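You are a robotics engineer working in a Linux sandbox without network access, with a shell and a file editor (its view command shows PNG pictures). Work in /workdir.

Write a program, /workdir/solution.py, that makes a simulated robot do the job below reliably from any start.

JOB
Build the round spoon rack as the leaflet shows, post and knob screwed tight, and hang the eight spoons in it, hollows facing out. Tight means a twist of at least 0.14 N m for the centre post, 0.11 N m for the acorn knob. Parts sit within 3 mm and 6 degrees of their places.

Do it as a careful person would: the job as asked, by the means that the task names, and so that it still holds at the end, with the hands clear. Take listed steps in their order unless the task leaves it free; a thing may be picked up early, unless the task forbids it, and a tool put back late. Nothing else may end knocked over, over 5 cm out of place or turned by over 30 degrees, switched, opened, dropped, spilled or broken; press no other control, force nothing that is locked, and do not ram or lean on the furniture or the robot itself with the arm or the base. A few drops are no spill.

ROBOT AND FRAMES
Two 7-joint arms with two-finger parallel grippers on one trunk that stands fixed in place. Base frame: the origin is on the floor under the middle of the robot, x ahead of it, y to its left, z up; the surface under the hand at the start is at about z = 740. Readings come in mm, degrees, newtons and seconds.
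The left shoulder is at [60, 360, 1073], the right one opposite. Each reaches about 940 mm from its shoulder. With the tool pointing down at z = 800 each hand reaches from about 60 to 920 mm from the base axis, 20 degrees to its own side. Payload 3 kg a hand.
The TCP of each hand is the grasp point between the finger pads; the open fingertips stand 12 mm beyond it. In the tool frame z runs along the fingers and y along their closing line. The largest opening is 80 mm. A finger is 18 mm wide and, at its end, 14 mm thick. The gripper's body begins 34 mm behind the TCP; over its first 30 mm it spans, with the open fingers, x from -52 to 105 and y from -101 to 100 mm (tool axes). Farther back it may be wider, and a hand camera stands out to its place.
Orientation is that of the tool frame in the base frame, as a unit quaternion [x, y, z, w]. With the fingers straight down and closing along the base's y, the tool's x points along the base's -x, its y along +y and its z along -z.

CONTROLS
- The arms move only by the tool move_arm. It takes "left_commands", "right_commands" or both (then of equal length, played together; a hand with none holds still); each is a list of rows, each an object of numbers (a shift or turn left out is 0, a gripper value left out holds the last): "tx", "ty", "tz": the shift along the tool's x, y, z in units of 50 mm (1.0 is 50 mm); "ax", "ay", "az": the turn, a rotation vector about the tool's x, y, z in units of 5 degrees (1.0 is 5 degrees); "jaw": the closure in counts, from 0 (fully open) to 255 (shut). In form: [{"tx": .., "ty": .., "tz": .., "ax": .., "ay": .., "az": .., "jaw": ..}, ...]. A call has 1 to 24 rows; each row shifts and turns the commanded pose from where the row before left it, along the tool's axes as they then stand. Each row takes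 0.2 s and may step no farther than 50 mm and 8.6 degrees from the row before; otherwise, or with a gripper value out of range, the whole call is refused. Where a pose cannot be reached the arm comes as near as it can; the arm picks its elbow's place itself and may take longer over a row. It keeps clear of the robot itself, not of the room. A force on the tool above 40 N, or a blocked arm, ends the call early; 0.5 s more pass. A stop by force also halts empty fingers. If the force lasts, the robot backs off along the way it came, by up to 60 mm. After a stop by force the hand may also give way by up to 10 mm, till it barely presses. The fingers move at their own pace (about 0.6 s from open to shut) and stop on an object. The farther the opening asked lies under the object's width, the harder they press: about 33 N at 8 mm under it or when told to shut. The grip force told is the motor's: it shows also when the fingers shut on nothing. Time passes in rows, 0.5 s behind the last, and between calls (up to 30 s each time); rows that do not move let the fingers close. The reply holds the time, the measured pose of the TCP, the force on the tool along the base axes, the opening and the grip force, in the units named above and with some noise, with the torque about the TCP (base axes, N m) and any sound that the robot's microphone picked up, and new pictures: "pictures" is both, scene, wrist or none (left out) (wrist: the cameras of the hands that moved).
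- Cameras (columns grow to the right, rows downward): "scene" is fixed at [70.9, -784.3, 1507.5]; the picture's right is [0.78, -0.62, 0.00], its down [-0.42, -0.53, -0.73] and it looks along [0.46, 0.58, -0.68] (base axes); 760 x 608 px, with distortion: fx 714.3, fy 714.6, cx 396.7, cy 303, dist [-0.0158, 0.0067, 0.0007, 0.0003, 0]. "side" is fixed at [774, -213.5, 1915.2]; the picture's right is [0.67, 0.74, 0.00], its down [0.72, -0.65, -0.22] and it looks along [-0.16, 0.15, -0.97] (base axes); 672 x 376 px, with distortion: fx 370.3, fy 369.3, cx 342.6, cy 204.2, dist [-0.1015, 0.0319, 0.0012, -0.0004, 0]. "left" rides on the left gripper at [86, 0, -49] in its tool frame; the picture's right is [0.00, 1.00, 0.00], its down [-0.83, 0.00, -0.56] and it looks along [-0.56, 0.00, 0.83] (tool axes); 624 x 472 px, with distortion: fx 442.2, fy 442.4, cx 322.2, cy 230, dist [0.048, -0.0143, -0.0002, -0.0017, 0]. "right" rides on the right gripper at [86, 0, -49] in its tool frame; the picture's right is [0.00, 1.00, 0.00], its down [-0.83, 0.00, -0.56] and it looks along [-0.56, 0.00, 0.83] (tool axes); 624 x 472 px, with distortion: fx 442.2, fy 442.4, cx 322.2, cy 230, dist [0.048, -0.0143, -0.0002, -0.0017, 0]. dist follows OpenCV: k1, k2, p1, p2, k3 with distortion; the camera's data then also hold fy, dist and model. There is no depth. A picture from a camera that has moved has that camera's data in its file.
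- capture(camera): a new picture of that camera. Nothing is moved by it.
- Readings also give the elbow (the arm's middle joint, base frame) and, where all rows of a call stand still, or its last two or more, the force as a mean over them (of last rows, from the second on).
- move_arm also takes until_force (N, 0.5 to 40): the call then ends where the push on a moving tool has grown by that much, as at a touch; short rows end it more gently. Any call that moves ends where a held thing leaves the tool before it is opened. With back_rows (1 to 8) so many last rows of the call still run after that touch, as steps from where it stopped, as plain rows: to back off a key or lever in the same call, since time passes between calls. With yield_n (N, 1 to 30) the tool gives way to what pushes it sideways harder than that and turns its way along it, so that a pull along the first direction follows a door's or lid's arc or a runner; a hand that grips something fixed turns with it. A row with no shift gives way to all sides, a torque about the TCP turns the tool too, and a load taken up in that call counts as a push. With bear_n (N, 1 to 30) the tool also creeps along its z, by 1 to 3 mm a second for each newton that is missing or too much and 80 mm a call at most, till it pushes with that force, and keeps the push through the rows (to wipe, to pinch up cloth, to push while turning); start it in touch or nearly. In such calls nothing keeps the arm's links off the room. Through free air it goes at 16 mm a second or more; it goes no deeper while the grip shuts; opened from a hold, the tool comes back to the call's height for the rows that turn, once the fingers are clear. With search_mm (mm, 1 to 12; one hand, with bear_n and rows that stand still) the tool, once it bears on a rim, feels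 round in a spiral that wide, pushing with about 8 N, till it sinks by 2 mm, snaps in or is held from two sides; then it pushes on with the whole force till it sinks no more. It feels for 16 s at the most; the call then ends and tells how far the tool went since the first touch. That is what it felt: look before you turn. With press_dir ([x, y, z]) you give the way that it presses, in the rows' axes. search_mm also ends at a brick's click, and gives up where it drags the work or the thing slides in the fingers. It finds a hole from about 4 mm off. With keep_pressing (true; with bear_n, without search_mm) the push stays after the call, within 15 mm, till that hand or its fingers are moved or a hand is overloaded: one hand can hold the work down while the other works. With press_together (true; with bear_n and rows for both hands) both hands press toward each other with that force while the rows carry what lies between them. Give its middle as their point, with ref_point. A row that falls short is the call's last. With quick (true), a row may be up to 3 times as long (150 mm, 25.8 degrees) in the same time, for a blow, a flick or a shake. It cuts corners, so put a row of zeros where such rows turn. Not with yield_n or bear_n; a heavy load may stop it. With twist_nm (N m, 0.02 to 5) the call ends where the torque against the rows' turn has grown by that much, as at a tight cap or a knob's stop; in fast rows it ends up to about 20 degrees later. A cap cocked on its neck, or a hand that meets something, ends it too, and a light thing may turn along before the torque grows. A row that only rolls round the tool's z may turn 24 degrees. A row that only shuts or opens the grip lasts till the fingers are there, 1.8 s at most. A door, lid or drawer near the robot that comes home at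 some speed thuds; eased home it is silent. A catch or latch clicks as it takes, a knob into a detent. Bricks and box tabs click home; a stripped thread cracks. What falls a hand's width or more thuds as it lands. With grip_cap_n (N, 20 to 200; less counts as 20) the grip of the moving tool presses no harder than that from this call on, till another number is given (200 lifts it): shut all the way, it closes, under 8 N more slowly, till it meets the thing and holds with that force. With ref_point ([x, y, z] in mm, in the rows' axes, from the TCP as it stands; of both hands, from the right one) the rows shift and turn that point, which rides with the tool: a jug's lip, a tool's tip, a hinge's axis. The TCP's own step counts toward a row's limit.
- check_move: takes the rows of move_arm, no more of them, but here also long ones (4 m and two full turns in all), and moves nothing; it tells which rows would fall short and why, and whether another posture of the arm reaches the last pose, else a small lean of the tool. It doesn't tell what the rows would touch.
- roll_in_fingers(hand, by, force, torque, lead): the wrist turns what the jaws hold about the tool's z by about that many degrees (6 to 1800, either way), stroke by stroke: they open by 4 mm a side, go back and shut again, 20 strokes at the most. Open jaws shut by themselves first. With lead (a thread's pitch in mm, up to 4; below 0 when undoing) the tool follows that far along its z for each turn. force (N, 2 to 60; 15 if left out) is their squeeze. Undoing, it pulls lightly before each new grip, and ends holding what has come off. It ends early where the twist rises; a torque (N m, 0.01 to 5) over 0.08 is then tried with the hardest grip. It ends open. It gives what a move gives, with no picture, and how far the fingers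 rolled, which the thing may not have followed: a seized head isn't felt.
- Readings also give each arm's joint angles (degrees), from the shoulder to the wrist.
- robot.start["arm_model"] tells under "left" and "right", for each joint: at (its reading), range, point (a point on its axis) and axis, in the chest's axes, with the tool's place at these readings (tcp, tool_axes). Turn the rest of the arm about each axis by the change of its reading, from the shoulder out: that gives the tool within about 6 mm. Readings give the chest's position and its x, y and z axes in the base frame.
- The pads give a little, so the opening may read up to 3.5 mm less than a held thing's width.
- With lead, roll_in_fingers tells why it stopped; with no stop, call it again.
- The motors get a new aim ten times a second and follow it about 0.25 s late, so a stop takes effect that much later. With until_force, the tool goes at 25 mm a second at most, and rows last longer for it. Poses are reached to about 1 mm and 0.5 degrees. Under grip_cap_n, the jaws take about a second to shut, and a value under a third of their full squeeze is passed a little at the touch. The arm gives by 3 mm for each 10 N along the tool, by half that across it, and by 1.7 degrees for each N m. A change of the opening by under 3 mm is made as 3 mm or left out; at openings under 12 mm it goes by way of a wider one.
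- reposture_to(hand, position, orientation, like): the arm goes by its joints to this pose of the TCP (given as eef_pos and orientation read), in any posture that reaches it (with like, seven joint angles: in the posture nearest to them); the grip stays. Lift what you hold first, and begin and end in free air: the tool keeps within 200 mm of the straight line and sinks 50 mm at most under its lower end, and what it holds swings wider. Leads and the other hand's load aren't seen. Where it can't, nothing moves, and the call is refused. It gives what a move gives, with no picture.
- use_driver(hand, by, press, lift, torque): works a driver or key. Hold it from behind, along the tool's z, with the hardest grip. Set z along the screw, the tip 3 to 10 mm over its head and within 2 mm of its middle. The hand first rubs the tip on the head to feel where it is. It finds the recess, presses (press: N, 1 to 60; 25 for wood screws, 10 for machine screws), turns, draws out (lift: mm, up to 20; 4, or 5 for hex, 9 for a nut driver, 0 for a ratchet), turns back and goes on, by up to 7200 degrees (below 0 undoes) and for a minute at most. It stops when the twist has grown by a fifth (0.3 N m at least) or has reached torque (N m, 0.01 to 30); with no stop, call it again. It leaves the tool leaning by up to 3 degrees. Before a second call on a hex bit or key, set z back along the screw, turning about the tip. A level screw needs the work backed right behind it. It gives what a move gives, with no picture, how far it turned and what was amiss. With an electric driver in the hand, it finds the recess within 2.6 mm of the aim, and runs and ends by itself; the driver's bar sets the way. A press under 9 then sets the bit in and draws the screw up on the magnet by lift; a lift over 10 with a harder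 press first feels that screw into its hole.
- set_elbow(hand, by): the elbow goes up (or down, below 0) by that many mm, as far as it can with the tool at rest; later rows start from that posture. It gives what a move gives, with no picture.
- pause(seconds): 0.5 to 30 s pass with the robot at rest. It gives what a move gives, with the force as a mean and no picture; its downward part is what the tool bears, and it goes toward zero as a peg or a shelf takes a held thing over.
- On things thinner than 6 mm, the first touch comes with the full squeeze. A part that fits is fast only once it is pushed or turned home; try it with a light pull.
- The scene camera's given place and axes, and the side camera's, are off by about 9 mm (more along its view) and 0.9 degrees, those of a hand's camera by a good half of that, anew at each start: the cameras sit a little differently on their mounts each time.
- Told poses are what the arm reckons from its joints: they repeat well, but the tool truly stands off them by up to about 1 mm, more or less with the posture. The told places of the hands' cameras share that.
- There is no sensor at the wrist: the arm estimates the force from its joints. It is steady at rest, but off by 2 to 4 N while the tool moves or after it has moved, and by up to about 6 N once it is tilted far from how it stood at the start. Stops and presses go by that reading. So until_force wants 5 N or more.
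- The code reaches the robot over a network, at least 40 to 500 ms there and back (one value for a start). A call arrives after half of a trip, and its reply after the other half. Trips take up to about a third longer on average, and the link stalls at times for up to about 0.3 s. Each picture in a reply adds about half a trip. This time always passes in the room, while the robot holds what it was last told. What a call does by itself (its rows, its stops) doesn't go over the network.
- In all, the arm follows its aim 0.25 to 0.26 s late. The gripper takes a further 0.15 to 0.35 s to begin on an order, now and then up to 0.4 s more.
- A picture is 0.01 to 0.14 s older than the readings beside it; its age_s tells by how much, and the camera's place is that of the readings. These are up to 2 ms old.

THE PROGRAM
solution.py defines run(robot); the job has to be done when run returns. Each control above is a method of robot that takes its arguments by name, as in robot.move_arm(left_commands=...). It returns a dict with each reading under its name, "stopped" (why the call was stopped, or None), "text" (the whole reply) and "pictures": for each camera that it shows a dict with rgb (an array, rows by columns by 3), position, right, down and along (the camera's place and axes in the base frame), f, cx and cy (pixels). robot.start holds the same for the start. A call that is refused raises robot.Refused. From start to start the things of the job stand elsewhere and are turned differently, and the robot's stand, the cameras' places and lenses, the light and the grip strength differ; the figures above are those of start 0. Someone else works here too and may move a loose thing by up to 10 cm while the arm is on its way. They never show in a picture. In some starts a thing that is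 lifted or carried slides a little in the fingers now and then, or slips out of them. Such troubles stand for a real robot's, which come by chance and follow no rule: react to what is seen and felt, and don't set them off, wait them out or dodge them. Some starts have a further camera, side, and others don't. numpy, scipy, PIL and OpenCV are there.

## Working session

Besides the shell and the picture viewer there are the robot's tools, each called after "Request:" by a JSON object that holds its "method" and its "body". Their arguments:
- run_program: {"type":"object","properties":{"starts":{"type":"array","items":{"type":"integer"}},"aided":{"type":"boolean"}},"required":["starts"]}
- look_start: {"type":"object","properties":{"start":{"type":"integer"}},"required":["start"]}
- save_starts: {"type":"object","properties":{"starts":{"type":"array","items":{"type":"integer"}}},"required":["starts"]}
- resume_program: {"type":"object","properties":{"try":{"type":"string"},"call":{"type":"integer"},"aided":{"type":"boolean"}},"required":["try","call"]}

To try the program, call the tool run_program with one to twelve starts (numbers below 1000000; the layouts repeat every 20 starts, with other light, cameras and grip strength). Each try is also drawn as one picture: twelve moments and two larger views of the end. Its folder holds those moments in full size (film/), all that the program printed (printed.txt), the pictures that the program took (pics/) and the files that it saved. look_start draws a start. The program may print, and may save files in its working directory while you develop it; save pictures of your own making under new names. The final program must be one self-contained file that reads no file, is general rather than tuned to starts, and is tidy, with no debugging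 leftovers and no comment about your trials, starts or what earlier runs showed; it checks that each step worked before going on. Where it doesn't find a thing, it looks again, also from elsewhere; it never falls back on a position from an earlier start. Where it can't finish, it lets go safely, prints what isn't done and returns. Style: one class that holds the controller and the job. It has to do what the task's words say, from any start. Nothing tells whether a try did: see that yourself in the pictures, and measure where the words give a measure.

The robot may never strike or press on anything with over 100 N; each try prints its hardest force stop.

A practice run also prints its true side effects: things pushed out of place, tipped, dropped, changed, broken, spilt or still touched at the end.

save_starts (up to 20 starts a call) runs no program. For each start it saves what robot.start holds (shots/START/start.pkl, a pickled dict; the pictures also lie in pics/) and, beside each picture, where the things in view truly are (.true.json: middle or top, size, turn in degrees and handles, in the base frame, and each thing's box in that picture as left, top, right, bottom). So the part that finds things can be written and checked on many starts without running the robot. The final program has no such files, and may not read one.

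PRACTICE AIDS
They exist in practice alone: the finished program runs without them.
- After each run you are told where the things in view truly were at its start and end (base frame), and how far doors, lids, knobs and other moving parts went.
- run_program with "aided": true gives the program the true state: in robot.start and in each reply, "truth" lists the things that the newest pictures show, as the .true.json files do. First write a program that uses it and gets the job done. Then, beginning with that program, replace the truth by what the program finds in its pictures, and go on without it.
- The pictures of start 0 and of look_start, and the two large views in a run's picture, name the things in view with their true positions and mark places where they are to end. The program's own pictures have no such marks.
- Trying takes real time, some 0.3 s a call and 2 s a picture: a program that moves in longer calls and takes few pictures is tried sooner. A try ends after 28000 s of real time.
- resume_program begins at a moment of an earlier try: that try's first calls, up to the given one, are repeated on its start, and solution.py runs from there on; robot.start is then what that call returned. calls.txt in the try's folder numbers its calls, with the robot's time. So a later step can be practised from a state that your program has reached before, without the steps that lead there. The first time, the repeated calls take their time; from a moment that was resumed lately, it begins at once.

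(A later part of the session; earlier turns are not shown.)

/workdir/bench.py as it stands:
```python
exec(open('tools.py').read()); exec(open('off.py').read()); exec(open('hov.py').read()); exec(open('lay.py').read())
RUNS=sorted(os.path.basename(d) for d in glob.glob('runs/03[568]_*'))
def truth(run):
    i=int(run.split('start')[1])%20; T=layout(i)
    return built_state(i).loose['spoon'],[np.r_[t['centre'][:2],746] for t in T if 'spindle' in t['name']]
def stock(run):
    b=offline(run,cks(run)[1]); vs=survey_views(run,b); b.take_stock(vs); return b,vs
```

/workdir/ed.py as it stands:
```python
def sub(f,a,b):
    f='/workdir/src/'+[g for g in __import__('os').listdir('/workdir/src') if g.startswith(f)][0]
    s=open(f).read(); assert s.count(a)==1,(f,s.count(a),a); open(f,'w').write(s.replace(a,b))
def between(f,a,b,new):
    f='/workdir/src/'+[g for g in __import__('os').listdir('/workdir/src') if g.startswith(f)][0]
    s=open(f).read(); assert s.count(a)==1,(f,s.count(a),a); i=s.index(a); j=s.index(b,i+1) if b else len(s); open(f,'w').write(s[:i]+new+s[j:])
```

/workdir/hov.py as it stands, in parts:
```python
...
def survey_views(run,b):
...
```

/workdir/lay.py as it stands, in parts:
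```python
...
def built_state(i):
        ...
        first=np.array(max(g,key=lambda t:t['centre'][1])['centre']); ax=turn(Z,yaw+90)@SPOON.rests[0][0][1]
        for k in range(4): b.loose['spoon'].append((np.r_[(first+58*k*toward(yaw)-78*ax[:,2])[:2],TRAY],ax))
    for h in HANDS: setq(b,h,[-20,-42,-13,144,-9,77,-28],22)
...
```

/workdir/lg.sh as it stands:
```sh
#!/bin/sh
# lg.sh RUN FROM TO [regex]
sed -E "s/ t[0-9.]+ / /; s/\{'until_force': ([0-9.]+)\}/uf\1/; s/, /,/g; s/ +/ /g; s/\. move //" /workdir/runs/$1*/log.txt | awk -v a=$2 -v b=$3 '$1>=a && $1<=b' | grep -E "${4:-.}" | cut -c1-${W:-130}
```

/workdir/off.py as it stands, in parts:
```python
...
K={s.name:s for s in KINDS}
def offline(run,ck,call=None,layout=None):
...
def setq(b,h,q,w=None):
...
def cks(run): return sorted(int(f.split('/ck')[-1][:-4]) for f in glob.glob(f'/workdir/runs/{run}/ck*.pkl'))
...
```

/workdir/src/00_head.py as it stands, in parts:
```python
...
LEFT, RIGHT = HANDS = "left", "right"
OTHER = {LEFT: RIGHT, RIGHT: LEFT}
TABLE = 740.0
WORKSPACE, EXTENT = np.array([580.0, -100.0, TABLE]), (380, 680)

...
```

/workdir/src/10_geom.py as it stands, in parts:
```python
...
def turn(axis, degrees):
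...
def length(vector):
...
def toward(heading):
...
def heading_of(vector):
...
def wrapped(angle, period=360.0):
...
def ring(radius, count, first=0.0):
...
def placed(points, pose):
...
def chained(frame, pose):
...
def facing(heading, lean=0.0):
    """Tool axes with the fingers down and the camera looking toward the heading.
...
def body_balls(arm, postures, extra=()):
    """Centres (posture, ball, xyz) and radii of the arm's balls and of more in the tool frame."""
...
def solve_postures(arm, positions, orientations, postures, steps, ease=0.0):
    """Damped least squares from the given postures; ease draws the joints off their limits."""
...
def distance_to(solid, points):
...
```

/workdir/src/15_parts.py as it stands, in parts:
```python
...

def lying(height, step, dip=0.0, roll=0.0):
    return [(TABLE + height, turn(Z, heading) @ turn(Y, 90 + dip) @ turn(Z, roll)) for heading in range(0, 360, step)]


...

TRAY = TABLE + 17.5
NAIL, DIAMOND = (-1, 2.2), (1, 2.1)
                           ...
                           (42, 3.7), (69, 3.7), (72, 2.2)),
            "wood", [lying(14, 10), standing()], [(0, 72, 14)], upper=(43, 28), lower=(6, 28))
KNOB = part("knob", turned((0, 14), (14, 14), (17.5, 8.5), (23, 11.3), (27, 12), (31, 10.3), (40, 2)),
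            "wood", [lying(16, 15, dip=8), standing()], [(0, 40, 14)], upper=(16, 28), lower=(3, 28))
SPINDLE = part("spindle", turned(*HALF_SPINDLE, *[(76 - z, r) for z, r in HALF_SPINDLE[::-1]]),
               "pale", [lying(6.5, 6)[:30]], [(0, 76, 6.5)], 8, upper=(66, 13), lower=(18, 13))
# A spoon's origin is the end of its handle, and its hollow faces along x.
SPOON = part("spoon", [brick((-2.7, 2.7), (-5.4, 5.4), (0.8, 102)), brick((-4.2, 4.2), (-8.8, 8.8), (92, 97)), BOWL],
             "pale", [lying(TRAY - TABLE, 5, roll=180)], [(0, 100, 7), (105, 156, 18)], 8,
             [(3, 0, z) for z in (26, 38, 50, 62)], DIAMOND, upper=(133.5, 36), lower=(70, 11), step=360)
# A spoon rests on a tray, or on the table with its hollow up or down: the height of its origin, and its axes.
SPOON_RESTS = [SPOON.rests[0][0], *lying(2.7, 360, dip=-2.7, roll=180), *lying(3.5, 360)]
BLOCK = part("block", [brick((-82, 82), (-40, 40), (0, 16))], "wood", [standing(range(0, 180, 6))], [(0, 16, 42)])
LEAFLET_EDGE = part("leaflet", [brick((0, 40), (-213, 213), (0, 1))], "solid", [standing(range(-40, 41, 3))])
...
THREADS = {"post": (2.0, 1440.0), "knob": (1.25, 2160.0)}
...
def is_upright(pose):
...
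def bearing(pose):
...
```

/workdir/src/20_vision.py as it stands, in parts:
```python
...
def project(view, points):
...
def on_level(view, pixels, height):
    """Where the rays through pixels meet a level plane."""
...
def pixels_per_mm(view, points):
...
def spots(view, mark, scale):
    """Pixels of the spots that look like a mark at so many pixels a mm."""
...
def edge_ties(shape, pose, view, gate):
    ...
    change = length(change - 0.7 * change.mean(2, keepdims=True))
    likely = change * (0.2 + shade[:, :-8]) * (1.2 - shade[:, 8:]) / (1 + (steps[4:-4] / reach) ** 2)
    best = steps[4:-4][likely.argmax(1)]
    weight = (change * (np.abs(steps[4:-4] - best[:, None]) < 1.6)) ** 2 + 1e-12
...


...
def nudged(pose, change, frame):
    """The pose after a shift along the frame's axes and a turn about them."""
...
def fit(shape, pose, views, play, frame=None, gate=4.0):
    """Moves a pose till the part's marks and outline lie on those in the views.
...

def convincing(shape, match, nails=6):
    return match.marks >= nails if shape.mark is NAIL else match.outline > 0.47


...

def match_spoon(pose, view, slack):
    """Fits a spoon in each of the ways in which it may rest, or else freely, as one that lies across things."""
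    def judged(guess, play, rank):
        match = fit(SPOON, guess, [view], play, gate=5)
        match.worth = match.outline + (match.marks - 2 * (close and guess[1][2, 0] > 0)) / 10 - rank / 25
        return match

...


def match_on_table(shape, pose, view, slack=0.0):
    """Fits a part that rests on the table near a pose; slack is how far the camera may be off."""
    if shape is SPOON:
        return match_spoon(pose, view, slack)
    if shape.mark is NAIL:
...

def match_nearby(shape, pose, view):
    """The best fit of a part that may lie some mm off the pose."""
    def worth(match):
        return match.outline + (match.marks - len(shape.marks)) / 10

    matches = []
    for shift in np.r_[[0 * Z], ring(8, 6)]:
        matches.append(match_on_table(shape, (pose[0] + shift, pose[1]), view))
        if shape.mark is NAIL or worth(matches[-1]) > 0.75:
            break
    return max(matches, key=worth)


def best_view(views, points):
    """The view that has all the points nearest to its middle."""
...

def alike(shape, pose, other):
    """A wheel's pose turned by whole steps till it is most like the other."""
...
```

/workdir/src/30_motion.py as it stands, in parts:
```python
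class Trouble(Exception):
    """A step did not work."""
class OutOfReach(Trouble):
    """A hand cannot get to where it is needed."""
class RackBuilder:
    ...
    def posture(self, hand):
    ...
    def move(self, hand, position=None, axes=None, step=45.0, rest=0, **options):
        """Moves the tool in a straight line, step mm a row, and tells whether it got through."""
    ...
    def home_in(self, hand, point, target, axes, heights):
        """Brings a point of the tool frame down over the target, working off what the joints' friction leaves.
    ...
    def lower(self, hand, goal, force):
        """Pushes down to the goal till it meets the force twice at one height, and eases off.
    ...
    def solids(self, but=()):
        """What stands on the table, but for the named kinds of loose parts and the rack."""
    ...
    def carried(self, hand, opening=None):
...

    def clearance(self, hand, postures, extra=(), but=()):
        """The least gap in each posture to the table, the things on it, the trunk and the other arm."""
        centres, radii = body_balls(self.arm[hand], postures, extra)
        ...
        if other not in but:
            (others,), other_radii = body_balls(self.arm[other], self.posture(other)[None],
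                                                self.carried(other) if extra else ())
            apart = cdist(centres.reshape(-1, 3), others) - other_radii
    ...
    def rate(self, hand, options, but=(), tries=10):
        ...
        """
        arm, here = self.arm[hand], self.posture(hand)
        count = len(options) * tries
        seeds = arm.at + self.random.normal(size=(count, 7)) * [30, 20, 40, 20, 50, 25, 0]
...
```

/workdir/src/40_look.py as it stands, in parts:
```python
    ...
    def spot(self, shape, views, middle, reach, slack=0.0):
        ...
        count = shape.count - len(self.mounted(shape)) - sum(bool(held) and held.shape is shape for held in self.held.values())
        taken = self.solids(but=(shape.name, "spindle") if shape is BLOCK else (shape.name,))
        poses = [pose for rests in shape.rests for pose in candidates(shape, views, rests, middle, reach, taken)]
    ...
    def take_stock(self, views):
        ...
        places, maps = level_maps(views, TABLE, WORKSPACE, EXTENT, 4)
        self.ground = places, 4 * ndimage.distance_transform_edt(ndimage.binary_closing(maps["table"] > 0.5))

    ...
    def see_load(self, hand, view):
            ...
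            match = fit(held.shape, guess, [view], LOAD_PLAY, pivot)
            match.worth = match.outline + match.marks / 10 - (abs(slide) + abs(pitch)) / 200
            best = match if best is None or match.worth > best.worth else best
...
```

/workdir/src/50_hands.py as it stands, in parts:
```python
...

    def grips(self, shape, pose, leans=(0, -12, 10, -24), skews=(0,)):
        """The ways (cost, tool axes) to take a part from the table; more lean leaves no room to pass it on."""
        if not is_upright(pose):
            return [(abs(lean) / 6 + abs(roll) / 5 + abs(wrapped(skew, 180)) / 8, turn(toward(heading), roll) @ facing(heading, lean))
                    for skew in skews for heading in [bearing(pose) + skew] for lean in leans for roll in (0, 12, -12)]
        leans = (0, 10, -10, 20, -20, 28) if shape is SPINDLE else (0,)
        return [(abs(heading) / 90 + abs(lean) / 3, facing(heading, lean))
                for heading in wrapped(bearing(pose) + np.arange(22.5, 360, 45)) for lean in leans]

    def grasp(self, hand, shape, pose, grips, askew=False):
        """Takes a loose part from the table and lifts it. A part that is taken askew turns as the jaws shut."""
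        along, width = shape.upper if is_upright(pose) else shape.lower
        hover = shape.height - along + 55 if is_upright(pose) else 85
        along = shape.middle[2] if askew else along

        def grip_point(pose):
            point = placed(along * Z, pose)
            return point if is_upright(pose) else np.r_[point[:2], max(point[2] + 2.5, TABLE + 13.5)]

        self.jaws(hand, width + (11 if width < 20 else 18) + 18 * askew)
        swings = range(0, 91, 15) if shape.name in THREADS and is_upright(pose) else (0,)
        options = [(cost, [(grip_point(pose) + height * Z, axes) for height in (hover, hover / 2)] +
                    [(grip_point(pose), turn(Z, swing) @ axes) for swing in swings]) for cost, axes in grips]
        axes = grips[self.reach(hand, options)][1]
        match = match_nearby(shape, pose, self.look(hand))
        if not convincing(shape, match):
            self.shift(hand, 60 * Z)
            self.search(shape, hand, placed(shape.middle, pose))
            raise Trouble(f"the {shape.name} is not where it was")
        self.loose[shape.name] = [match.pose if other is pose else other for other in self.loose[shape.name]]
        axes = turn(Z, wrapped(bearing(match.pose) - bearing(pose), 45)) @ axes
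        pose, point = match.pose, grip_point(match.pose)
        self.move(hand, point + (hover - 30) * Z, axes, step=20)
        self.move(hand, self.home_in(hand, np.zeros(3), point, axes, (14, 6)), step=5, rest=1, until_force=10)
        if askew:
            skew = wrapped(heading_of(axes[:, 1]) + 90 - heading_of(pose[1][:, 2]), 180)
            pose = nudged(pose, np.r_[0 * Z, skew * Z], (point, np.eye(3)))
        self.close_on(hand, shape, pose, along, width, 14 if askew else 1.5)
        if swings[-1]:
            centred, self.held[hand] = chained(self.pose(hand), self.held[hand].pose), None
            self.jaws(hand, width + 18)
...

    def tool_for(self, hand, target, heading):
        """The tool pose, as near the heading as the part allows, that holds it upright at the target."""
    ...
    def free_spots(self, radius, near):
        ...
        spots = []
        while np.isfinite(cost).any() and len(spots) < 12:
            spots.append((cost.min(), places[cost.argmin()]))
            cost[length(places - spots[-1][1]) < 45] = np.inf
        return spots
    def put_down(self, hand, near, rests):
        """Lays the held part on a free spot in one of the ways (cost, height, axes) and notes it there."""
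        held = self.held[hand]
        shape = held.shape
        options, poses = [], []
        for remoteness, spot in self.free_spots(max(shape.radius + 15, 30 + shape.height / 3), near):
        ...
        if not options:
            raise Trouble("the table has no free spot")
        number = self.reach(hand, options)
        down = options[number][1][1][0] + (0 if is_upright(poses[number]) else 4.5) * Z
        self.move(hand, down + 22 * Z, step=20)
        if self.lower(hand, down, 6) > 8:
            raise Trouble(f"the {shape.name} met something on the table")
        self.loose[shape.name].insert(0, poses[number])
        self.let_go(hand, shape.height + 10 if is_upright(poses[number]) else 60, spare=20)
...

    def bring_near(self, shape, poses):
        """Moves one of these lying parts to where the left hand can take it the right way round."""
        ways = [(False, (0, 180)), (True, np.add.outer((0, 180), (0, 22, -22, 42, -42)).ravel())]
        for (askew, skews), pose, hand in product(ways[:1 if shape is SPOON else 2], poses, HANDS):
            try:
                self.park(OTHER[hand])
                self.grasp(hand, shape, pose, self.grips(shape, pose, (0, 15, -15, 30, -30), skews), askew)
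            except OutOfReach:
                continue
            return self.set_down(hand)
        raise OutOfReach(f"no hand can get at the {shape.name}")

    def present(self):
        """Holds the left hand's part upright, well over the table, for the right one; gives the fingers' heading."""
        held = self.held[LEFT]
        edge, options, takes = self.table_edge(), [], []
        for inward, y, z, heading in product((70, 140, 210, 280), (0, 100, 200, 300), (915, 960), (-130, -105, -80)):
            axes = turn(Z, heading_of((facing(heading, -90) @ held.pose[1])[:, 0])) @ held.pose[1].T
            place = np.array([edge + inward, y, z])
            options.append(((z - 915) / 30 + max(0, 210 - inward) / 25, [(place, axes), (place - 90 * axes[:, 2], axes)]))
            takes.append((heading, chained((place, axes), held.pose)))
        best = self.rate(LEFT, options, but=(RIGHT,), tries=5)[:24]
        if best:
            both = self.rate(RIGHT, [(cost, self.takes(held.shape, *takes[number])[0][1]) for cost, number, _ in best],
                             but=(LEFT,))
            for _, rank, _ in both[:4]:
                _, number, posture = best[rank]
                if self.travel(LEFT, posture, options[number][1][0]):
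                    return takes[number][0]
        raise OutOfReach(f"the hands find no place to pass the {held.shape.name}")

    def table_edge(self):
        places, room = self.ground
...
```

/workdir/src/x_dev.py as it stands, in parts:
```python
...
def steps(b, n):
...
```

```bash
cd /workdir && python3 - <<'E'
exec(open('ed.py').read())
sub('20','''    likely = change * (0.2 + shade[:, :-8]) * (1.2 - shade[:, 8:]) / (1 + (steps[4:-4] / reach) ** 2)
''','''    # A spindle may stand before its block, which has nearly the same shade.
    beyond = (2 if shape is SPINDLE else 1.2) - shade[:, 8:]
    likely = change * (0.2 + shade[:, :-8]) * beyond / (1 + (steps[4:-4] / reach) ** 2)
''')
sub('20','''    return match.marks >= nails if shape.mark is NAIL else match.outline > 0.47
''','''    """Whether a fit shows the part; pale parts that lie flat are easily taken for each other."""
    if shape.mark is NAIL:
        return match.marks >= nails
    return match.outline > (0.45 if shape.shade != "pale" or is_upright(match.pose) else 0.68 if shape is SPOON else 0.75)
''')
between('20','def best_view','def alike','''def match_in_views(shape, pose, views, slack):
    """Fits a part in the view that has it nearest to its middle, or in the next if that goes badly."""
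    ends, matches = placed(np.outer((0, shape.height), Z), pose), []
    for view in sorted(views, key=lambda view: np.abs(2 * project(view, ends) / view.colour.shape[1::-1] - 1).max())[:2]:
        matches.append(match_on_table(shape, pose, view, slack))
        if matches[-1].outline > 0.85 or matches[-1].marks > 20:
            break
    return max(matches, key=worth)


def recognise(shape, poses, views, slack=0.0):
    """Of guessed poses on the table, those that the views bear out, made exact, best first."""
    found = []
    for match in sorted((match_in_views(shape, pose, views, slack) for pose in poses), key=worth, reverse=True):
        gaps = [length(placed(shape.middle, match.pose) - placed(shape.middle, other)) for other in found]
        if convincing(shape, match) and min(gaps, default=np.inf) > 1.6 * shape.radius:
            found.append(match.pose)
    return found


''')
between('20','def match_nearby','def match_in_views','''def match_nearby(shape, pose, view):
    """The best fit of a part that may lie some mm off the pose."""
    matches = []
    for shift in np.r_[[0 * Z], ring(8, 6)]:
        matches.append(match_on_table(shape, (pose[0] + shift, pose[1]), view))
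        if shape.mark is NAIL or worth(matches[-1]) > 0.75 + len(shape.marks) / 10:
            break
    return max(matches, key=worth)


''')
sub('20','''def convincing(shape''','''def worth(match):
    return match.outline + match.marks / 10


def convincing(shape''')
sub('20','''        match.worth = match.outline + (match.marks - 2 * (close and guess[1][2, 0] > 0)) / 10 - rank / 25''','''        match.worth = worth(match) - 0.2 * (close and guess[1][2, 0] > 0) - rank / 25''')
sub('40','match.worth = match.outline + match.marks / 10 - (abs','match.worth = worth(match) - (abs')
sub('00','WORKSPACE, EXTENT = np.array([580.0, -100.0, TABLE]), (380, 680)','WORKSPACE, EXTENT = np.array([580.0, -30.0, TABLE]), (380, 770)')
E
cat > t.py <<'E'
exec(open('bench.py').read())
for run in RUNS[int(sys.argv[1])::2]:
    t0=time.time(); b=offline(run,cks(run)[1]); old={k:list(v) for k,v in b.loose.items()}; vs=survey_views(run,b); b.take_stock(vs); sp,sd=truth(run)
    e=max(min(length(placed(SPOON.middle,p)-placed(SPOON.middle,q)) for q in sp) for p in b.loose['spoon'])
    d={k:round(float(length(v[0][0]-old[k][0][0]))) for k,v in b.loose.items() if K[k].count==1 and v and old[k] and length(v[0][0]-old[k][0][0])>2}
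    print(run[-2:],{k:len(v) for k,v in b.loose.items() if len(v)!=K[k].count},round(e),sum(not is_upright(p) for p in b.loose['spindle']),d,round(time.time()-t0),end=' | ',flush=True)
E
(python3 t.py 0 > o0.txt & python3 t.py 1 > o1.txt; wait); cat o0.txt o1.txt; echo; W=200 ./lg.sh 038_start61 826 840 | grep -v "wall\|attempt\|back_off" | head -24
```

```text
21 {} 1 0 {} 23 | 23 {} 1 0 {} 22 | 25 {} 3 0 {} 23 | 41 {} 3 0 {} 22 | 43 {} 2 0 {'post': 3} 22 | 45 {} 2 0 {} 20 | 47 {} 2 0 {} 23 | 49 {} 4 0 {'post': 4, 'knob': 3} 23 | 51 {} 7 0 {'knob': 8} 23 | 53 {} 2 0 {} 22 | 55 {} 12 0 {} 22 | 57 {} 9 0 {} 20 | 59 {} 3 0 {'knob': 4} 21 | 62 {} 1 0 {} 22 | 67 {} 4 0 {} 23 | 22 {} 3 0 {'post': 2} 22 | 24 {} 3 0 {} 21 | 26 {} 7 0 {'post': 4, 'knob': 6} 23 | 42 {} 10 0 {'block': 2, 'knob': 6} 24 | 44 {} 5 0 {} 22 | 46 {} 5 0 {'knob': 2} 21 | 48 {} 3 0 {} 21 | 50 {} 1 0 {} 21 | 52 {} 1 0 {} 22 | 54 {} 4 0 {'block': 3} 22 | 56 {} 2 0 {'wheel': 2, 'block': 2} 22 | 58 {} 3 0 {} 21 | 61 {} 2 0 {'post': 3} 22 | 66 {} 5 0 {'knob': 6} 22 | 69 {} 1 0 {'post': 2, 'knob': 3} 21 | 
 826 l [353.9,232.1,760.4] F[-0.3,-0.4,-0.3] Tz-0.02 w22.2 q[16,15,8,162,10,13,15] uf10 
 826 > close_on left spoon ([283.3,230.1,757.5],<x152.8 z[57.3,1.7,0.0]>) 70 11 1.50
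 827 l [353.9,232.1,760.5] F[-0.2,-0.2,-0.2] Tz0.0 w10.4 q[16,15,8,162,10,13,15] 
 828 l [353.2,231.9,790.2] F[0.4,-0.4,-0.8] Tz0.05 w10.4 q[16,8,8,163,10,19,15] 
 829 l [353.7,232.0,824.7] F[0.9,-0.1,-2.0] Tz-0.17 w10.4 q[16,0,8,164,10,26,16] 
 829 < pick = True
 829 > hand_over
 830 r [329.9,-560.1,1149.6] F[1.0,-1.5,2.4] Tz0.15 w56.2 q[-21,-42,-12,144,-8,77,-28] 
 830 > present
 831 . repo l [350.7,217.2,846.4] F[1.5,-0.1,-0.6] Tz-0.22 w10.4 q[9,9,3,147,31,64,-70] 
 832 . repo l [436.0,200.1,915.2] F[1.4,1.2,-1.9] Tz-0.17 w10.4 q[1,25,-2,125,50,100,-158] 
 832 < present = -130
 833 > see_load left view833
 833 < see_load = {pose=([435.3,199.8,843.5],<x49.6 z[0.6,0.3,57.3]>) marks=1 outline=0.85 worth=0.95}
 833 ! hand_over OutOfReach the right hand finds no way to [437. 201. 977.]
 833 ! fetch OutOfReach the right hand finds no way to [437. 201. 977.]
 833 ! hang_spoon OutOfReach the right hand finds no way to [437. 201. 977.]
 833 > hang_spoon
 833 > fetch spoon
 833 > hand_over
 834 r [329.9,-560.1,1149.6] F[0.9,-1.4,0.3] Tz-0.02 w56.2 q[-21,-42,-12,144,-8,77,-28] 
 834 > present
 835 . repo l [435.7,200.1,915.1] F[2.1,1.4,-1.2] Tz-0.08 w10.4 q[-8,25,7,126,47,97,-156] 
 835 < present = -130
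```

```bash
cd /workdir && cat > t.py <<'E'
exec(open('bench.py').read())
for run,ck in (('038_start61',833),('038_start61',947),('038_start66',973),('038_start66',1055)):
    b=offline(run,ck); held=b.held[LEFT]; pose=chained(b.pose(LEFT),held.pose)
    opts=b.takes(SPOON,-130,pose)
    print(run,ck,'rack',b.rack[0],'left',b.posture(LEFT))
    for but in ((LEFT,),()):
        print(but,[[(round(float(c),1),np.round(q).astype(int).tolist()) for c,n,q in b.rate(RIGHT,opts,but,tries=t)] for t in (10,10,60)])
    r=b.rate(RIGHT,opts,(LEFT,),tries=60)
    if r:
        q=r[0][2][None]; print('clear',b.clearance(RIGHT,q,b.carried(RIGHT)),b.clearance(RIGHT,q,b.carried(RIGHT),(LEFT,)), 'route',[b.route(RIGHT,q[0]) is not None for _ in range(3)])
        q2,_=solve_postures(b.arm[RIGHT],opts[0][1][1][0][None],opts[0][1][1][1][None],q,12); print('down',b.clearance(RIGHT,q2),b.clearance(RIGHT,q2,(),(LEFT,)))
E
python3 t.py
```

```text
038_start61 833 rack [468.98 -18.27 865.  ] left [   1   25   -2  125   50  100 -158]
('left',) [[(3.8, [28, 28, 35, 88, -17, 70, -164])], [(4.1, [23, 30, 42, 88, -21, 71, -162])], [(3.7, [31, 27, 32, 88, -15, 69, -165])]]
() [[], [], []]
clear [-4.2] [36.64] route [True, True, True]
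down [20.36] [42.66]
038_start61 947 rack [470.27 -18.04 865.  ] left [  -4   25    4  125   48   99 -157]
('left',) [[(4.4, [17, 30, 49, 91, -24, 70, -159])], [(4.1, [21, 28, 43, 91, -20, 69, -161])], [(3.7, [29, 25, 33, 91, -15, 68, -164])]]
() [[], [], []]
clear [1.45] [40.93] route [True, True, True]
down [23.48] [47.21]
038_start66 973 rack [ 552.12 -175.64  865.  ] left [   3   44    5   99   61  107 -146]
('left',) [[(5.0, [-8, 34, 63, 95, -30, 69, -169])], [], [(4.9, [-7, 33, 62, 95, -30, 69, -170])]]
() [[(4.9, [-7, 32, 61, 95, -29, 69, -170])], [], [(4.5, [-3, 29, 56, 96, -25, 67, -172])]]
clear [36.57] [130.26] route [True, True, True]
down [43.69] [135.96]
038_start66 1055 rack [ 551.44 -173.47  865.  ] left [   5   47   14   95   64   98 -141]
('left',) [[], [(4.2, [-15, 19, 57, 106, -17, 66, -181])], [(3.5, [-3, 15, 44, 107, -11, 65, -185])]]
() [[(4.6, [-20, 22, 64, 106, -22, 67, -178])], [(3.8, [-9, 16, 50, 106, -14, 65, -183])], [(4.4, [-18, 21, 61, 106, -19, 66, -179])]]
clear [36.43] [97.43] route [True, True, True]
down [32.74] [78.68]
```

```bash
cd /workdir && for r in 035_start24 036_start50; do echo == $r; grep -E "^ *[0-9]+ +! .*slipped" runs/$r/log.txt | awk '{print $1}' | uniq | while read n; do grep -E "^ *[0-9]+ +\. " runs/$r/log.txt | awk -v a=$((n-6)) -v b=$n '$1>=a && $1<=b' | sed -E 's/ F\[.*\] Tz\S+//; s/ q\[[^]]*\]//; s/ +/ /g' | cut -c1-150; echo; done; done; W=170 ./lg.sh 038_start56 78 100 | grep -v "home_in\|wall\|attempt" | head -32; W=170 ./lg.sh 038_start57 1106 1150 '> grasp|see_load|present|close_on'
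```

```text
== 035_start24
 54 . move r [684.4, -113.6, 811.5] w45.9 t94.7 
 55 . move r [684.8, -113.6, 770.2] w45.9 t97.3 {'until_force': 14} 
 56 . move r [684.6, -113.7, 763.1] w45.9 t98.6 {'until_force': 14} 
 57 . move r [684.3, -113.8, 756.6] w45.9 t99.8 {'until_force': 14} 
 58 . move r [684.4, -113.7, 756.7] w27.0 t101.5 
 59 . move r [684.2, -114.0, 786.1] w27.0 t102.7 
 60 . move r [684.0, -114.1, 821.4] w0.0 t103.8 STOP stopped in row 2 (right hand): the held thing left the tool; the commanded pose is now the measur

== 036_start50
 443 . move r [416.2, -280.8, 825.7] w22.5 t771.8 {'until_force': 14} 
 444 . move r [415.7, -280.0, 818.1] w22.5 t773.3 {'until_force': 14} 
 445 . move r [415.6, -280.7, 812.4] w22.5 t774.7 {'until_force': 14} 
 446 . move r [415.6, -280.7, 812.4] w11.6 t776.2 
 447 . move r [415.8, -281.4, 842.0] w11.6 t777.7 
 448 . move r [415.8, -281.6, 916.9] w11.6 t779.1 
 449 . repo r [497.1, -221.5, 958.9] w0.0 t781.0 STOP stopped (right hand): the held thing left the tool; the commanded pose is now the measured one [

 825 . move r [399.1, 98.6, 988.9] w56.3 t1449.1 {'until_force': 14} 
 826 . move r [399.0, 98.7, 979.2] w56.3 t1450.7 {'until_force': 14} 
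 827 . move r [398.9, 98.8, 979.4] w34.3 t1453.1 
 828 . move l [400.1, 100.1, 914.9] w32.1 t1454.5 
 829 . move l [456.7, 168.3, 930.5] w32.1 t1456.2 
 830 . repo l [330.2, 560.3, 1150.2] w32.1 t1460.1 
 831 . repo r [402.6, 95.8, 980.3] w0.0 t1461.8 STOP stopped (right hand): the held thing left the tool; the commanded pose is now the measured one ['

 78 l [330.1,559.9,1150.0] F[-2.0,-0.3,0.0] Tz-0.19 w46.1 q[-10,-44,-20,144,-14,79,-22] 
 78 ! grasp OutOfReach the left hand finds no way to [ 353. -148. 756.]
 78 < pick = False
 78 > bring_near post (([348.1,-150.9,754.0],<x26.9 z[51.1,25.9,0.0]>))
 78 > grasp left post ([348.1,-150.9,754.0],<x26.9 z[51.1,25.9,0.0]>) ((0.00,<x-153.1 z[0.0,0.0,-57.3]>),(2.40,<x-153.1 z[-5.4,10.6,-56.0]>),(2.40,<x-153.1 z[5.4,-10.6,-5
 79 l [330.1,559.9,1150.0] F[-1.8,-0.3,0.0] Tz-0.2 w46.1 q[-10,-44,-20,144,-14,79,-22] 
 80 . repo l [546.0,276.2,1046.1] F[-0.6,-1.0,0.2] Tz-0.08 w46.1 q[11,-7,4,131,-18,58,-50] 
 81 . repo l [513.9,50.9,941.5] F[-0.2,-0.3,1.8] Tz-0.11 w46.1 q[22,11,15,125,-21,48,-64] 
 82 . repo l [353.4,-147.4,841.3] F[-0.3,-0.6,0.6] Tz-0.06 w46.1 q[32,30,28,119,-23,36,-78] 
 84 l [354.8,-147.2,811.5] F[-1.6,-0.2,0.7] Tz-0.11 w46.1 q[34,34,26,118,-25,34,-76] 
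 85 l [354.7,-148.4,770.8] F[-1.6,0.0,0.5] Tz0.02 w46.1 q[36,39,23,116,-28,30,-74] uf14 
 86 l [353.9,-148.4,762.6] F[-1.4,1.2,1.5] Tz0.05 w46.1 q[36,40,22,116,-29,30,-74] uf14 
 87 l [354.2,-147.4,756.9] F[-1.1,0.8,-0.1] Tz0.0 w46.1 q[37,40,22,116,-30,29,-74] uf10 
 87 > close_on left post ([349.0,-150.8,754.0],<x26.9 z[51.1,26.0,0.0]>) 6 28 1.50
 88 l [354.2,-147.4,756.8] F[-1.1,0.8,-0.1] Tz0.0 w0.0 q[37,40,22,116,-30,29,-74] 
 89 l [354.2,-147.4,756.8] F[-1.1,0.9,-0.1] Tz0.01 w41.8 q[37,40,22,116,-30,29,-74] 
 89 ! close_on Trouble the left hand missed the post
 89 ! grasp Trouble the left hand missed the post
 89 ! bring_near Trouble the left hand missed the post
 89 ! fetch Trouble the left hand missed the post
 89 ! upend Trouble the left hand missed the post
 89 ! make_room Trouble the left hand missed the post
 89 ! mount_wheel Trouble the left hand missed the post
 89 > back_off
 90 l [354.2,-146.9,826.7] F[-1.0,-0.3,-0.5] Tz-0.26 w41.8 q[32,32,27,118,-24,35,-77] 
 90 > mount_wheel
 90 > make_room
 90 > upend knob
 90 > upend post
 90 > fetch post
 90 > pick post
 90 > grasp left post ([349.0,-150.8,754.0],<x26.9 z[51.1,26.0,0.0]>) ((0.00,<x-153.1 z[0.0,0.0,-57.3]>),(2.40,<x-153.1 z[-5.4,10.6,-56.0]>),(2.40,<x-153.1 z[5.4,-10.6,-5
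1127 > grasp left spoon ([395.7,-174.6,757.5],<x55.4 z[-5.7,-57.0,0.0]>) ((0.00,<x84.3 z[0.0,0.0,-57.3]>),(2.40,<x84.3 z[11.9,-1.2,-56.0]>),(2.40,<x84.3 z[-11.9,1.2,-56.0
1137 > close_on left spoon ([392.6,-176.0,742.7],<x84.8 z[-5.2,-57.0,2.7]>) 70 11 1.50
1141 > present
1141 ! present OutOfReach the hands find no place to pass the spoon
1142 > present
1142 ! present OutOfReach the hands find no place to pass the spoon
1143 > present
1146 < present = -130
1147 > see_load left view1147
1147 < see_load = {pose=([501.2,92.4,844.3],<x45.7 z[-1.3,-0.3,57.3]>) marks=3 outline=0.76 worth=1.06}
```

```bash
cd /workdir && cp -r src old/src_038b && python3 - <<'E'
exec(open('ed.py').read())
# --- parts
sub('15','''def lying(height, step, dip=0.0, roll=0.0):
    return [(TABLE + height, turn(Z, heading) @ turn(Y, 90 + dip) @ turn(Z, roll)) for heading in range(0, 360, step)]
''','''def lying(height, headings=(0,), dip=0.0, roll=0.0):
    return [(TABLE + height, turn(Z, heading) @ turn(Y, 90 + dip) @ turn(Z, roll)) for heading in headings]
''')
sub('15','lying(14, 10)','lying(14, range(0, 360, 10))')
sub('15','lying(16, 15, dip=8)','lying(16, range(0, 360, 15), dip=8)')
sub('15','lying(6.5, 6)[:30]','lying(6.5, range(-120, 60, 6))')
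sub('15','lying(TRAY - TABLE, 5, roll=180)','lying(TRAY, range(0, 360, 5), roll=180)')
sub('15','TRAY = TABLE + 17.5','TRAY = 17.5')
between('15','# A spoon rests on a tray','BLOCK = part','''# The ways (height of the origin, axes) in which a spoon lies on a tray or on the table, with its hollow up or
# down, and a spindle on the table or on the block.
BEDS = {"spoon": lying(TRAY, roll=180) + lying(2.7, dip=-2.7, roll=180) + lying(3.5), "spindle": lying(6.5) + lying(22.5)}
# Further places (on the axis, width) by which a lying part can be drawn out of a narrow spot.
HOLDS = {"spoon": [(15, 11), (128, 36)], "spindle": [(38, 13), (58, 13)], "post": [(36, 28)], "knob": []}
''')
# --- vision
between('20','def match_spoon','def match_on_table','''def match_lying(shape, pose, view, slack):
    """Fits a spoon or spindle in each of the ways in which it may rest, or else freely, as one that lies across things."""
    def judged(guess, play, rank):
        match = fit(shape, guess, [view], play, gate=5)
        match.worth = worth(match) - 0.2 * (close and shape is SPOON and guess[1][2, 0] > 0) - rank / 25
        return match

    along, matches = 0.64 * shape.height, []
    point = placed(along * Z, pose)
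    close = pixels_per_mm(view, point) > 1.5
    for rank, (height, axes) in enumerate(BEDS[shape.name]):
        axes = turn(Z, bearing(pose)) @ axes
        level = height + along * axes[2, 2]
        place = np.r_[point[:2], level] if close else on_level(view, project(view, point), level)[0]
        matches.append(judged((place - along * axes[:, 2], axes), [6, 6, slack, slack / 4, slack / 4, 5], rank * (1 if close else 3)))
    best = max(matches, key=lambda match: match.worth)
    if 0.3 < best.outline < (0.8 if close else 0.75):
        matches += [judged(guess, [6, 6, 8, 5, 5, 5], 4) for guess in (best.pose, pose)]
    return max(matches, key=lambda match: match.worth)


''')
sub('20','''    if shape is SPOON:
        return match_spoon(pose, view, slack)''','''    if shape.name in BEDS and not is_upright(pose):
        return match_lying(shape, pose, view, slack)''')
# --- motion
sub('30','''    def clearance(self, hand, postures, extra=(), but=()):
        """The least gap in each posture to the table, the things on it, the trunk and the other arm."""''','''    def clearance(self, hand, postures, extra=(), but=(), beside=None):
        """The least gap in each posture to the table, the things on it, the trunk and the other arm.

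        beside is the other arm's posture if it is not the present one.
        """''')
sub('30','''            (others,), other_radii = body_balls(self.arm[other], self.posture(other)[None],
                                                self.carried(other) if extra else ())''','''            beside = self.posture(other) if beside is None else beside
            (others,), other_radii = body_balls(self.arm[other], beside[None], self.carried(other) if extra else ())''')
sub('30','''        arm, here = self.arm[hand], self.posture(hand)
        count = len(options) * tries''','''        arm, here, tries = self.arm[hand], self.posture(hand), max(tries, 60 // len(options))
        count = len(options) * tries''')
# --- look
sub('40','''        taken = self.solids(but=(shape.name, "spindle") if shape is BLOCK else (shape.name,))''','''        taken = self.solids(but=("block", "spindle") if shape in (BLOCK, SPINDLE) else (shape.name,))''')
sub('40','''        self.ground = places, 4 * ndimage.distance_transform_edt(ndimage.binary_closing(maps["table"] > 0.5))''','''        bare = ndimage.binary_closing(maps["table"] > 0.5)
        for solid in self.solids(but=("rack", "spoon", "spindle"))[len(self.leaflet):]:
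            bare |= distance_to(solid, places) < 10
        self.ground = places, 4 * ndimage.distance_transform_edt(bare)''')
# --- hands
between('50','    def grips(','    def tool_for','''    def grips(self, shape, pose, leans=(0, -12, 10, -24), skews=(0,)):
        """The ways (cost, tool axes) to take a part from the table; more lean leaves no room to pass it on."""
        if not is_upright(pose):
            rolls = (0, 12, -12) if shape is not SPINDLE and placed(shape.lower[0] * Z, pose)[2] > TABLE + 10 else (0,)
            return [(abs(lean) / 6 + abs(roll) / 5 + abs(wrapped(skew, 180)) / 8,
                     turn(toward(bearing(pose) + skew), roll) @ facing(bearing(pose) + skew, lean))
                    for skew, lean, roll in product(skews, leans, rolls)]
        leans = (0, 10, -10, 20, -20, 28) if shape is SPINDLE else (0,)
        return [(abs(heading) / 90 + abs(lean) / 3, facing(heading, lean))
                for heading in wrapped(bearing(pose) + np.arange(22.5, 360, 45)) for lean in leans]

    def grasp(self, hand, shape, pose, grips, hold=None, askew=False):
        """Takes a loose part by a hold (place on its axis, width) and lifts it.

        A part that is taken askew turns as the jaws shut. A standing post or knob is centred both ways.
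        """
        def way_in(pose, axes):
            """The point that is gripped and the way back from it."""
            point = placed(along * Z, pose)
            if upright:
                return point, Z
            fingertips = max(TABLE, point[2] - shape.radius) + 1.5 + np.abs(axes[2]) @ (9, 0, 12)
            return np.r_[point[:2], max(point[2] + 2.5, fingertips)], -axes[:, 2]

        upright = is_upright(pose)
        along, width = hold or (shape.upper if upright else shape.lower)
        hover = shape.height - along + 55 if upright else 85
        swings = range(0, 91, 15) if shape.name in THREADS and upright else (0,)
        self.jaws(hand, width + (11 if width < 20 else 18) + 18 * askew)
        options = [(cost, [(point + way * back, axes) for way in (hover, hover / 2)] +
                    [(point, turn(Z, swing) @ axes) for swing in swings])
                   for cost, axes in grips for point, back in [way_in(pose, axes)]]
        axes = grips[self.reach(hand, options)][1]
        match = match_nearby(shape, pose, self.look(hand))
        if not convincing(shape, match):
            self.shift(hand, 60 * way_in(pose, axes)[1])
            self.search(shape, hand, placed(shape.middle, pose))
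            raise Trouble(f"the {shape.name} is not where it was")
        self.loose[shape.name] = [match.pose if other is pose else other for other in self.loose[shape.name]]
        pose, axes = match.pose, turn(Z, wrapped(bearing(match.pose) - bearing(pose), 45)) @ axes
        point, back = way_in(pose, axes)
        self.move(hand, point + (hover - 30) * back, axes, step=20)
        self.move(hand, self.home_in(hand, np.zeros(3), point, axes, (14, 6)), step=5, rest=1, until_force=10)
        if askew:
            skew = wrapped(heading_of(axes[:, 1]) + 90 - heading_of(pose[1][:, 2]), 180)
            pose = nudged(pose, np.r_[0 * Z, skew * Z], (point, np.eye(3)))
        self.close_on(hand, shape, pose, along, width, 14 if askew else 1.5)
        if swings[-1]:
            centred, self.held[hand] = chained(self.pose(hand), self.held[hand].pose), None
            self.jaws(hand, width + 18)
            self.roll(hand, -swings[-1])
            self.close_on(hand, shape, centred, along, width)
        self.loose[shape.name] = [other for other in self.loose[shape.name] if other is not match.pose]
        self.shift(hand, 30 * back, step=10)
        self.shift(hand, (75 if upright and shape is SPINDLE else 35) * back, step=25)

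''')
sub('50','len(spots) < 12:','len(spots) < 40:')
sub('50','cost[length(places - spots[-1][1]) < 45] = np.inf','cost[length(places - spots[-1][1]) < 50] = np.inf')
sub('50','''            raise Trouble("the table has no free spot")
''','''            raise Trouble("the table has no free spot")
        if not is_upright(poses[0]):
            retakes = [(0, [(placed(shape.lower[0] * Z, pose) + rise * Z, facing(bearing(pose))) for rise in (85, 10)])
                       for pose in poses]
            costs = {number: cost for cost, number, _ in self.rate(LEFT, retakes, but=(RIGHT,), tries=4)}
            options = [(cost + costs.get(number, 30), way) for number, (cost, way) in enumerate(options)]
''')
sub('50','''        """Lays the held part on a free spot in one of the ways (cost, height, axes) and notes it there."""''','''        """Lays the held part on a free spot in one of the ways (cost, height, axes) and notes it there.

        A lying part goes where the left hand can take it up again.
        """''')
between('50','    def bring_near','    def table_edge','''    def bring_near(self, shape, poses):
        """Moves one of these lying parts to where the left hand can take it the right way round."""
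        for skews, hold, pose, hand in product(([0], [22, -22, 42, -42]), [shape.lower] + HOLDS[shape.name], poses, HANDS):
            grips = self.grips(shape, pose, (0, 14, -14, 26, -28, -45, -60, -68), np.add.outer((0, 180), skews).ravel())
            self.park(OTHER[hand])
            try:
                self.grasp(hand, shape, pose, grips, hold, askew=any(skews))
            except OutOfReach:
                continue
            return self.set_down(hand)
        raise OutOfReach(f"no hand can get at the {shape.name}")

    def present(self):
        """Holds the left hand's part upright, well over the table, for the right one; gives the fingers' heading."""
        held = self.held[LEFT]
        edge, options, takes = self.table_edge(), [], []
        for inward, y, z, heading in product((70, 140, 210, 280), (0, 100, 200, 300), (915, 960), (-130, -105, -80)):
            axes = turn(Z, heading_of((facing(heading, -90) @ held.pose[1])[:, 0])) @ held.pose[1].T
            place = np.array([edge + inward, y, z])
            options.append(((z - 915) / 30 + max(0, 210 - inward) / 25, [(place, axes), (place - 90 * axes[:, 2], axes)]))
            takes.append((heading, chained((place, axes), held.pose)))
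        for tries in (5, 20):
            best = self.rate(LEFT, options, but=(RIGHT,), tries=tries)[:40]
            ways = [(cost, self.takes(held.shape, *takes[number])[0][1]) for cost, number, _ in best]
            pairs = [best[rank][1:] for _, rank, taking in (self.rate(RIGHT, ways, but=(LEFT,)) if best else [])
                     if self.clearance(RIGHT, taking[None], beside=best[rank][2])[0] > 12]
            for number, posture in pairs[:4]:
                if self.travel(LEFT, posture, options[number][1][0]):
                    return takes[number][0]
        raise OutOfReach(f"the hands find no place to pass the {held.shape.name}")

''')
E
sed -i 's/,TRAY\],ax/,TABLE+TRAY],ax/' lay.py; grep -n "TRAY" src/[0-9]*.py | cut -c1-120
cat > t.py <<'E'
exec(open('bench.py').read())
class Got(Exception): pass
def dry(b):
    def travel(hand,goal,pose):
        if b.route(hand,goal) is None: return False
        raise Got(hand,goal,pose)
    b.travel=travel; b.park=lambda h:None
    def jaws(h,w): b.now[h+'_width']=w
    b.jaws=jaws
    for h in HANDS: setq(b,h,[-20,-42,-13,144,-9,77,-28])
    return b
if __name__=='__main__':
  for run,ck,name in (('038_start56',cks('038_start56')[-2],'spindle'),('038_start53',47,'knob')):
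    b=dry(offline(run,ck)); t0=time.time()
    try: b.bring_near(K[name],b.loose[name])
    except Got as g: print(run,g.args[0],g.args[2][0],g.args[2][1][:,2],time.time()-t0)
    except Trouble as e: print(run,e,time.time()-t0)
  run='038_start58'; b=offline(run,138); keep=dict(b.loose); b.take_stock(survey_views(run,b)); b.loose=keep
  q=b.posture(LEFT); dry(b); setq(b,LEFT,q); t0=time.time()
  try: b.set_down(LEFT)
  except Got as g: print(run,g.args[0],g.args[2][0],time.time()-t0)
E
cp t.py dry.py; python3 t.py
```

```text
src/15_parts.py:38:TRAY = 17.5
src/15_parts.py:61:             "pale", [lying(TRAY, range(0, 360, 5), roll=180)], [(0, 100, 7), (105, 156, 18)], 8,
src/15_parts.py:65:BEDS = {"spoon": lying(TRAY, roll=180) + lying(2.7, dip=-2.7, roll=180) + lying(3.5), "spindle": lyin
038_start56 no hand can get at the spindle 8.921474933624268
038_start53 right [ 443.14 -340.95  838.76] [ 0.09  0.3  -0.95] 1.223642110824585
038_start58 left [600.99 512.05 823.4 ] 2.5934860706329346
```

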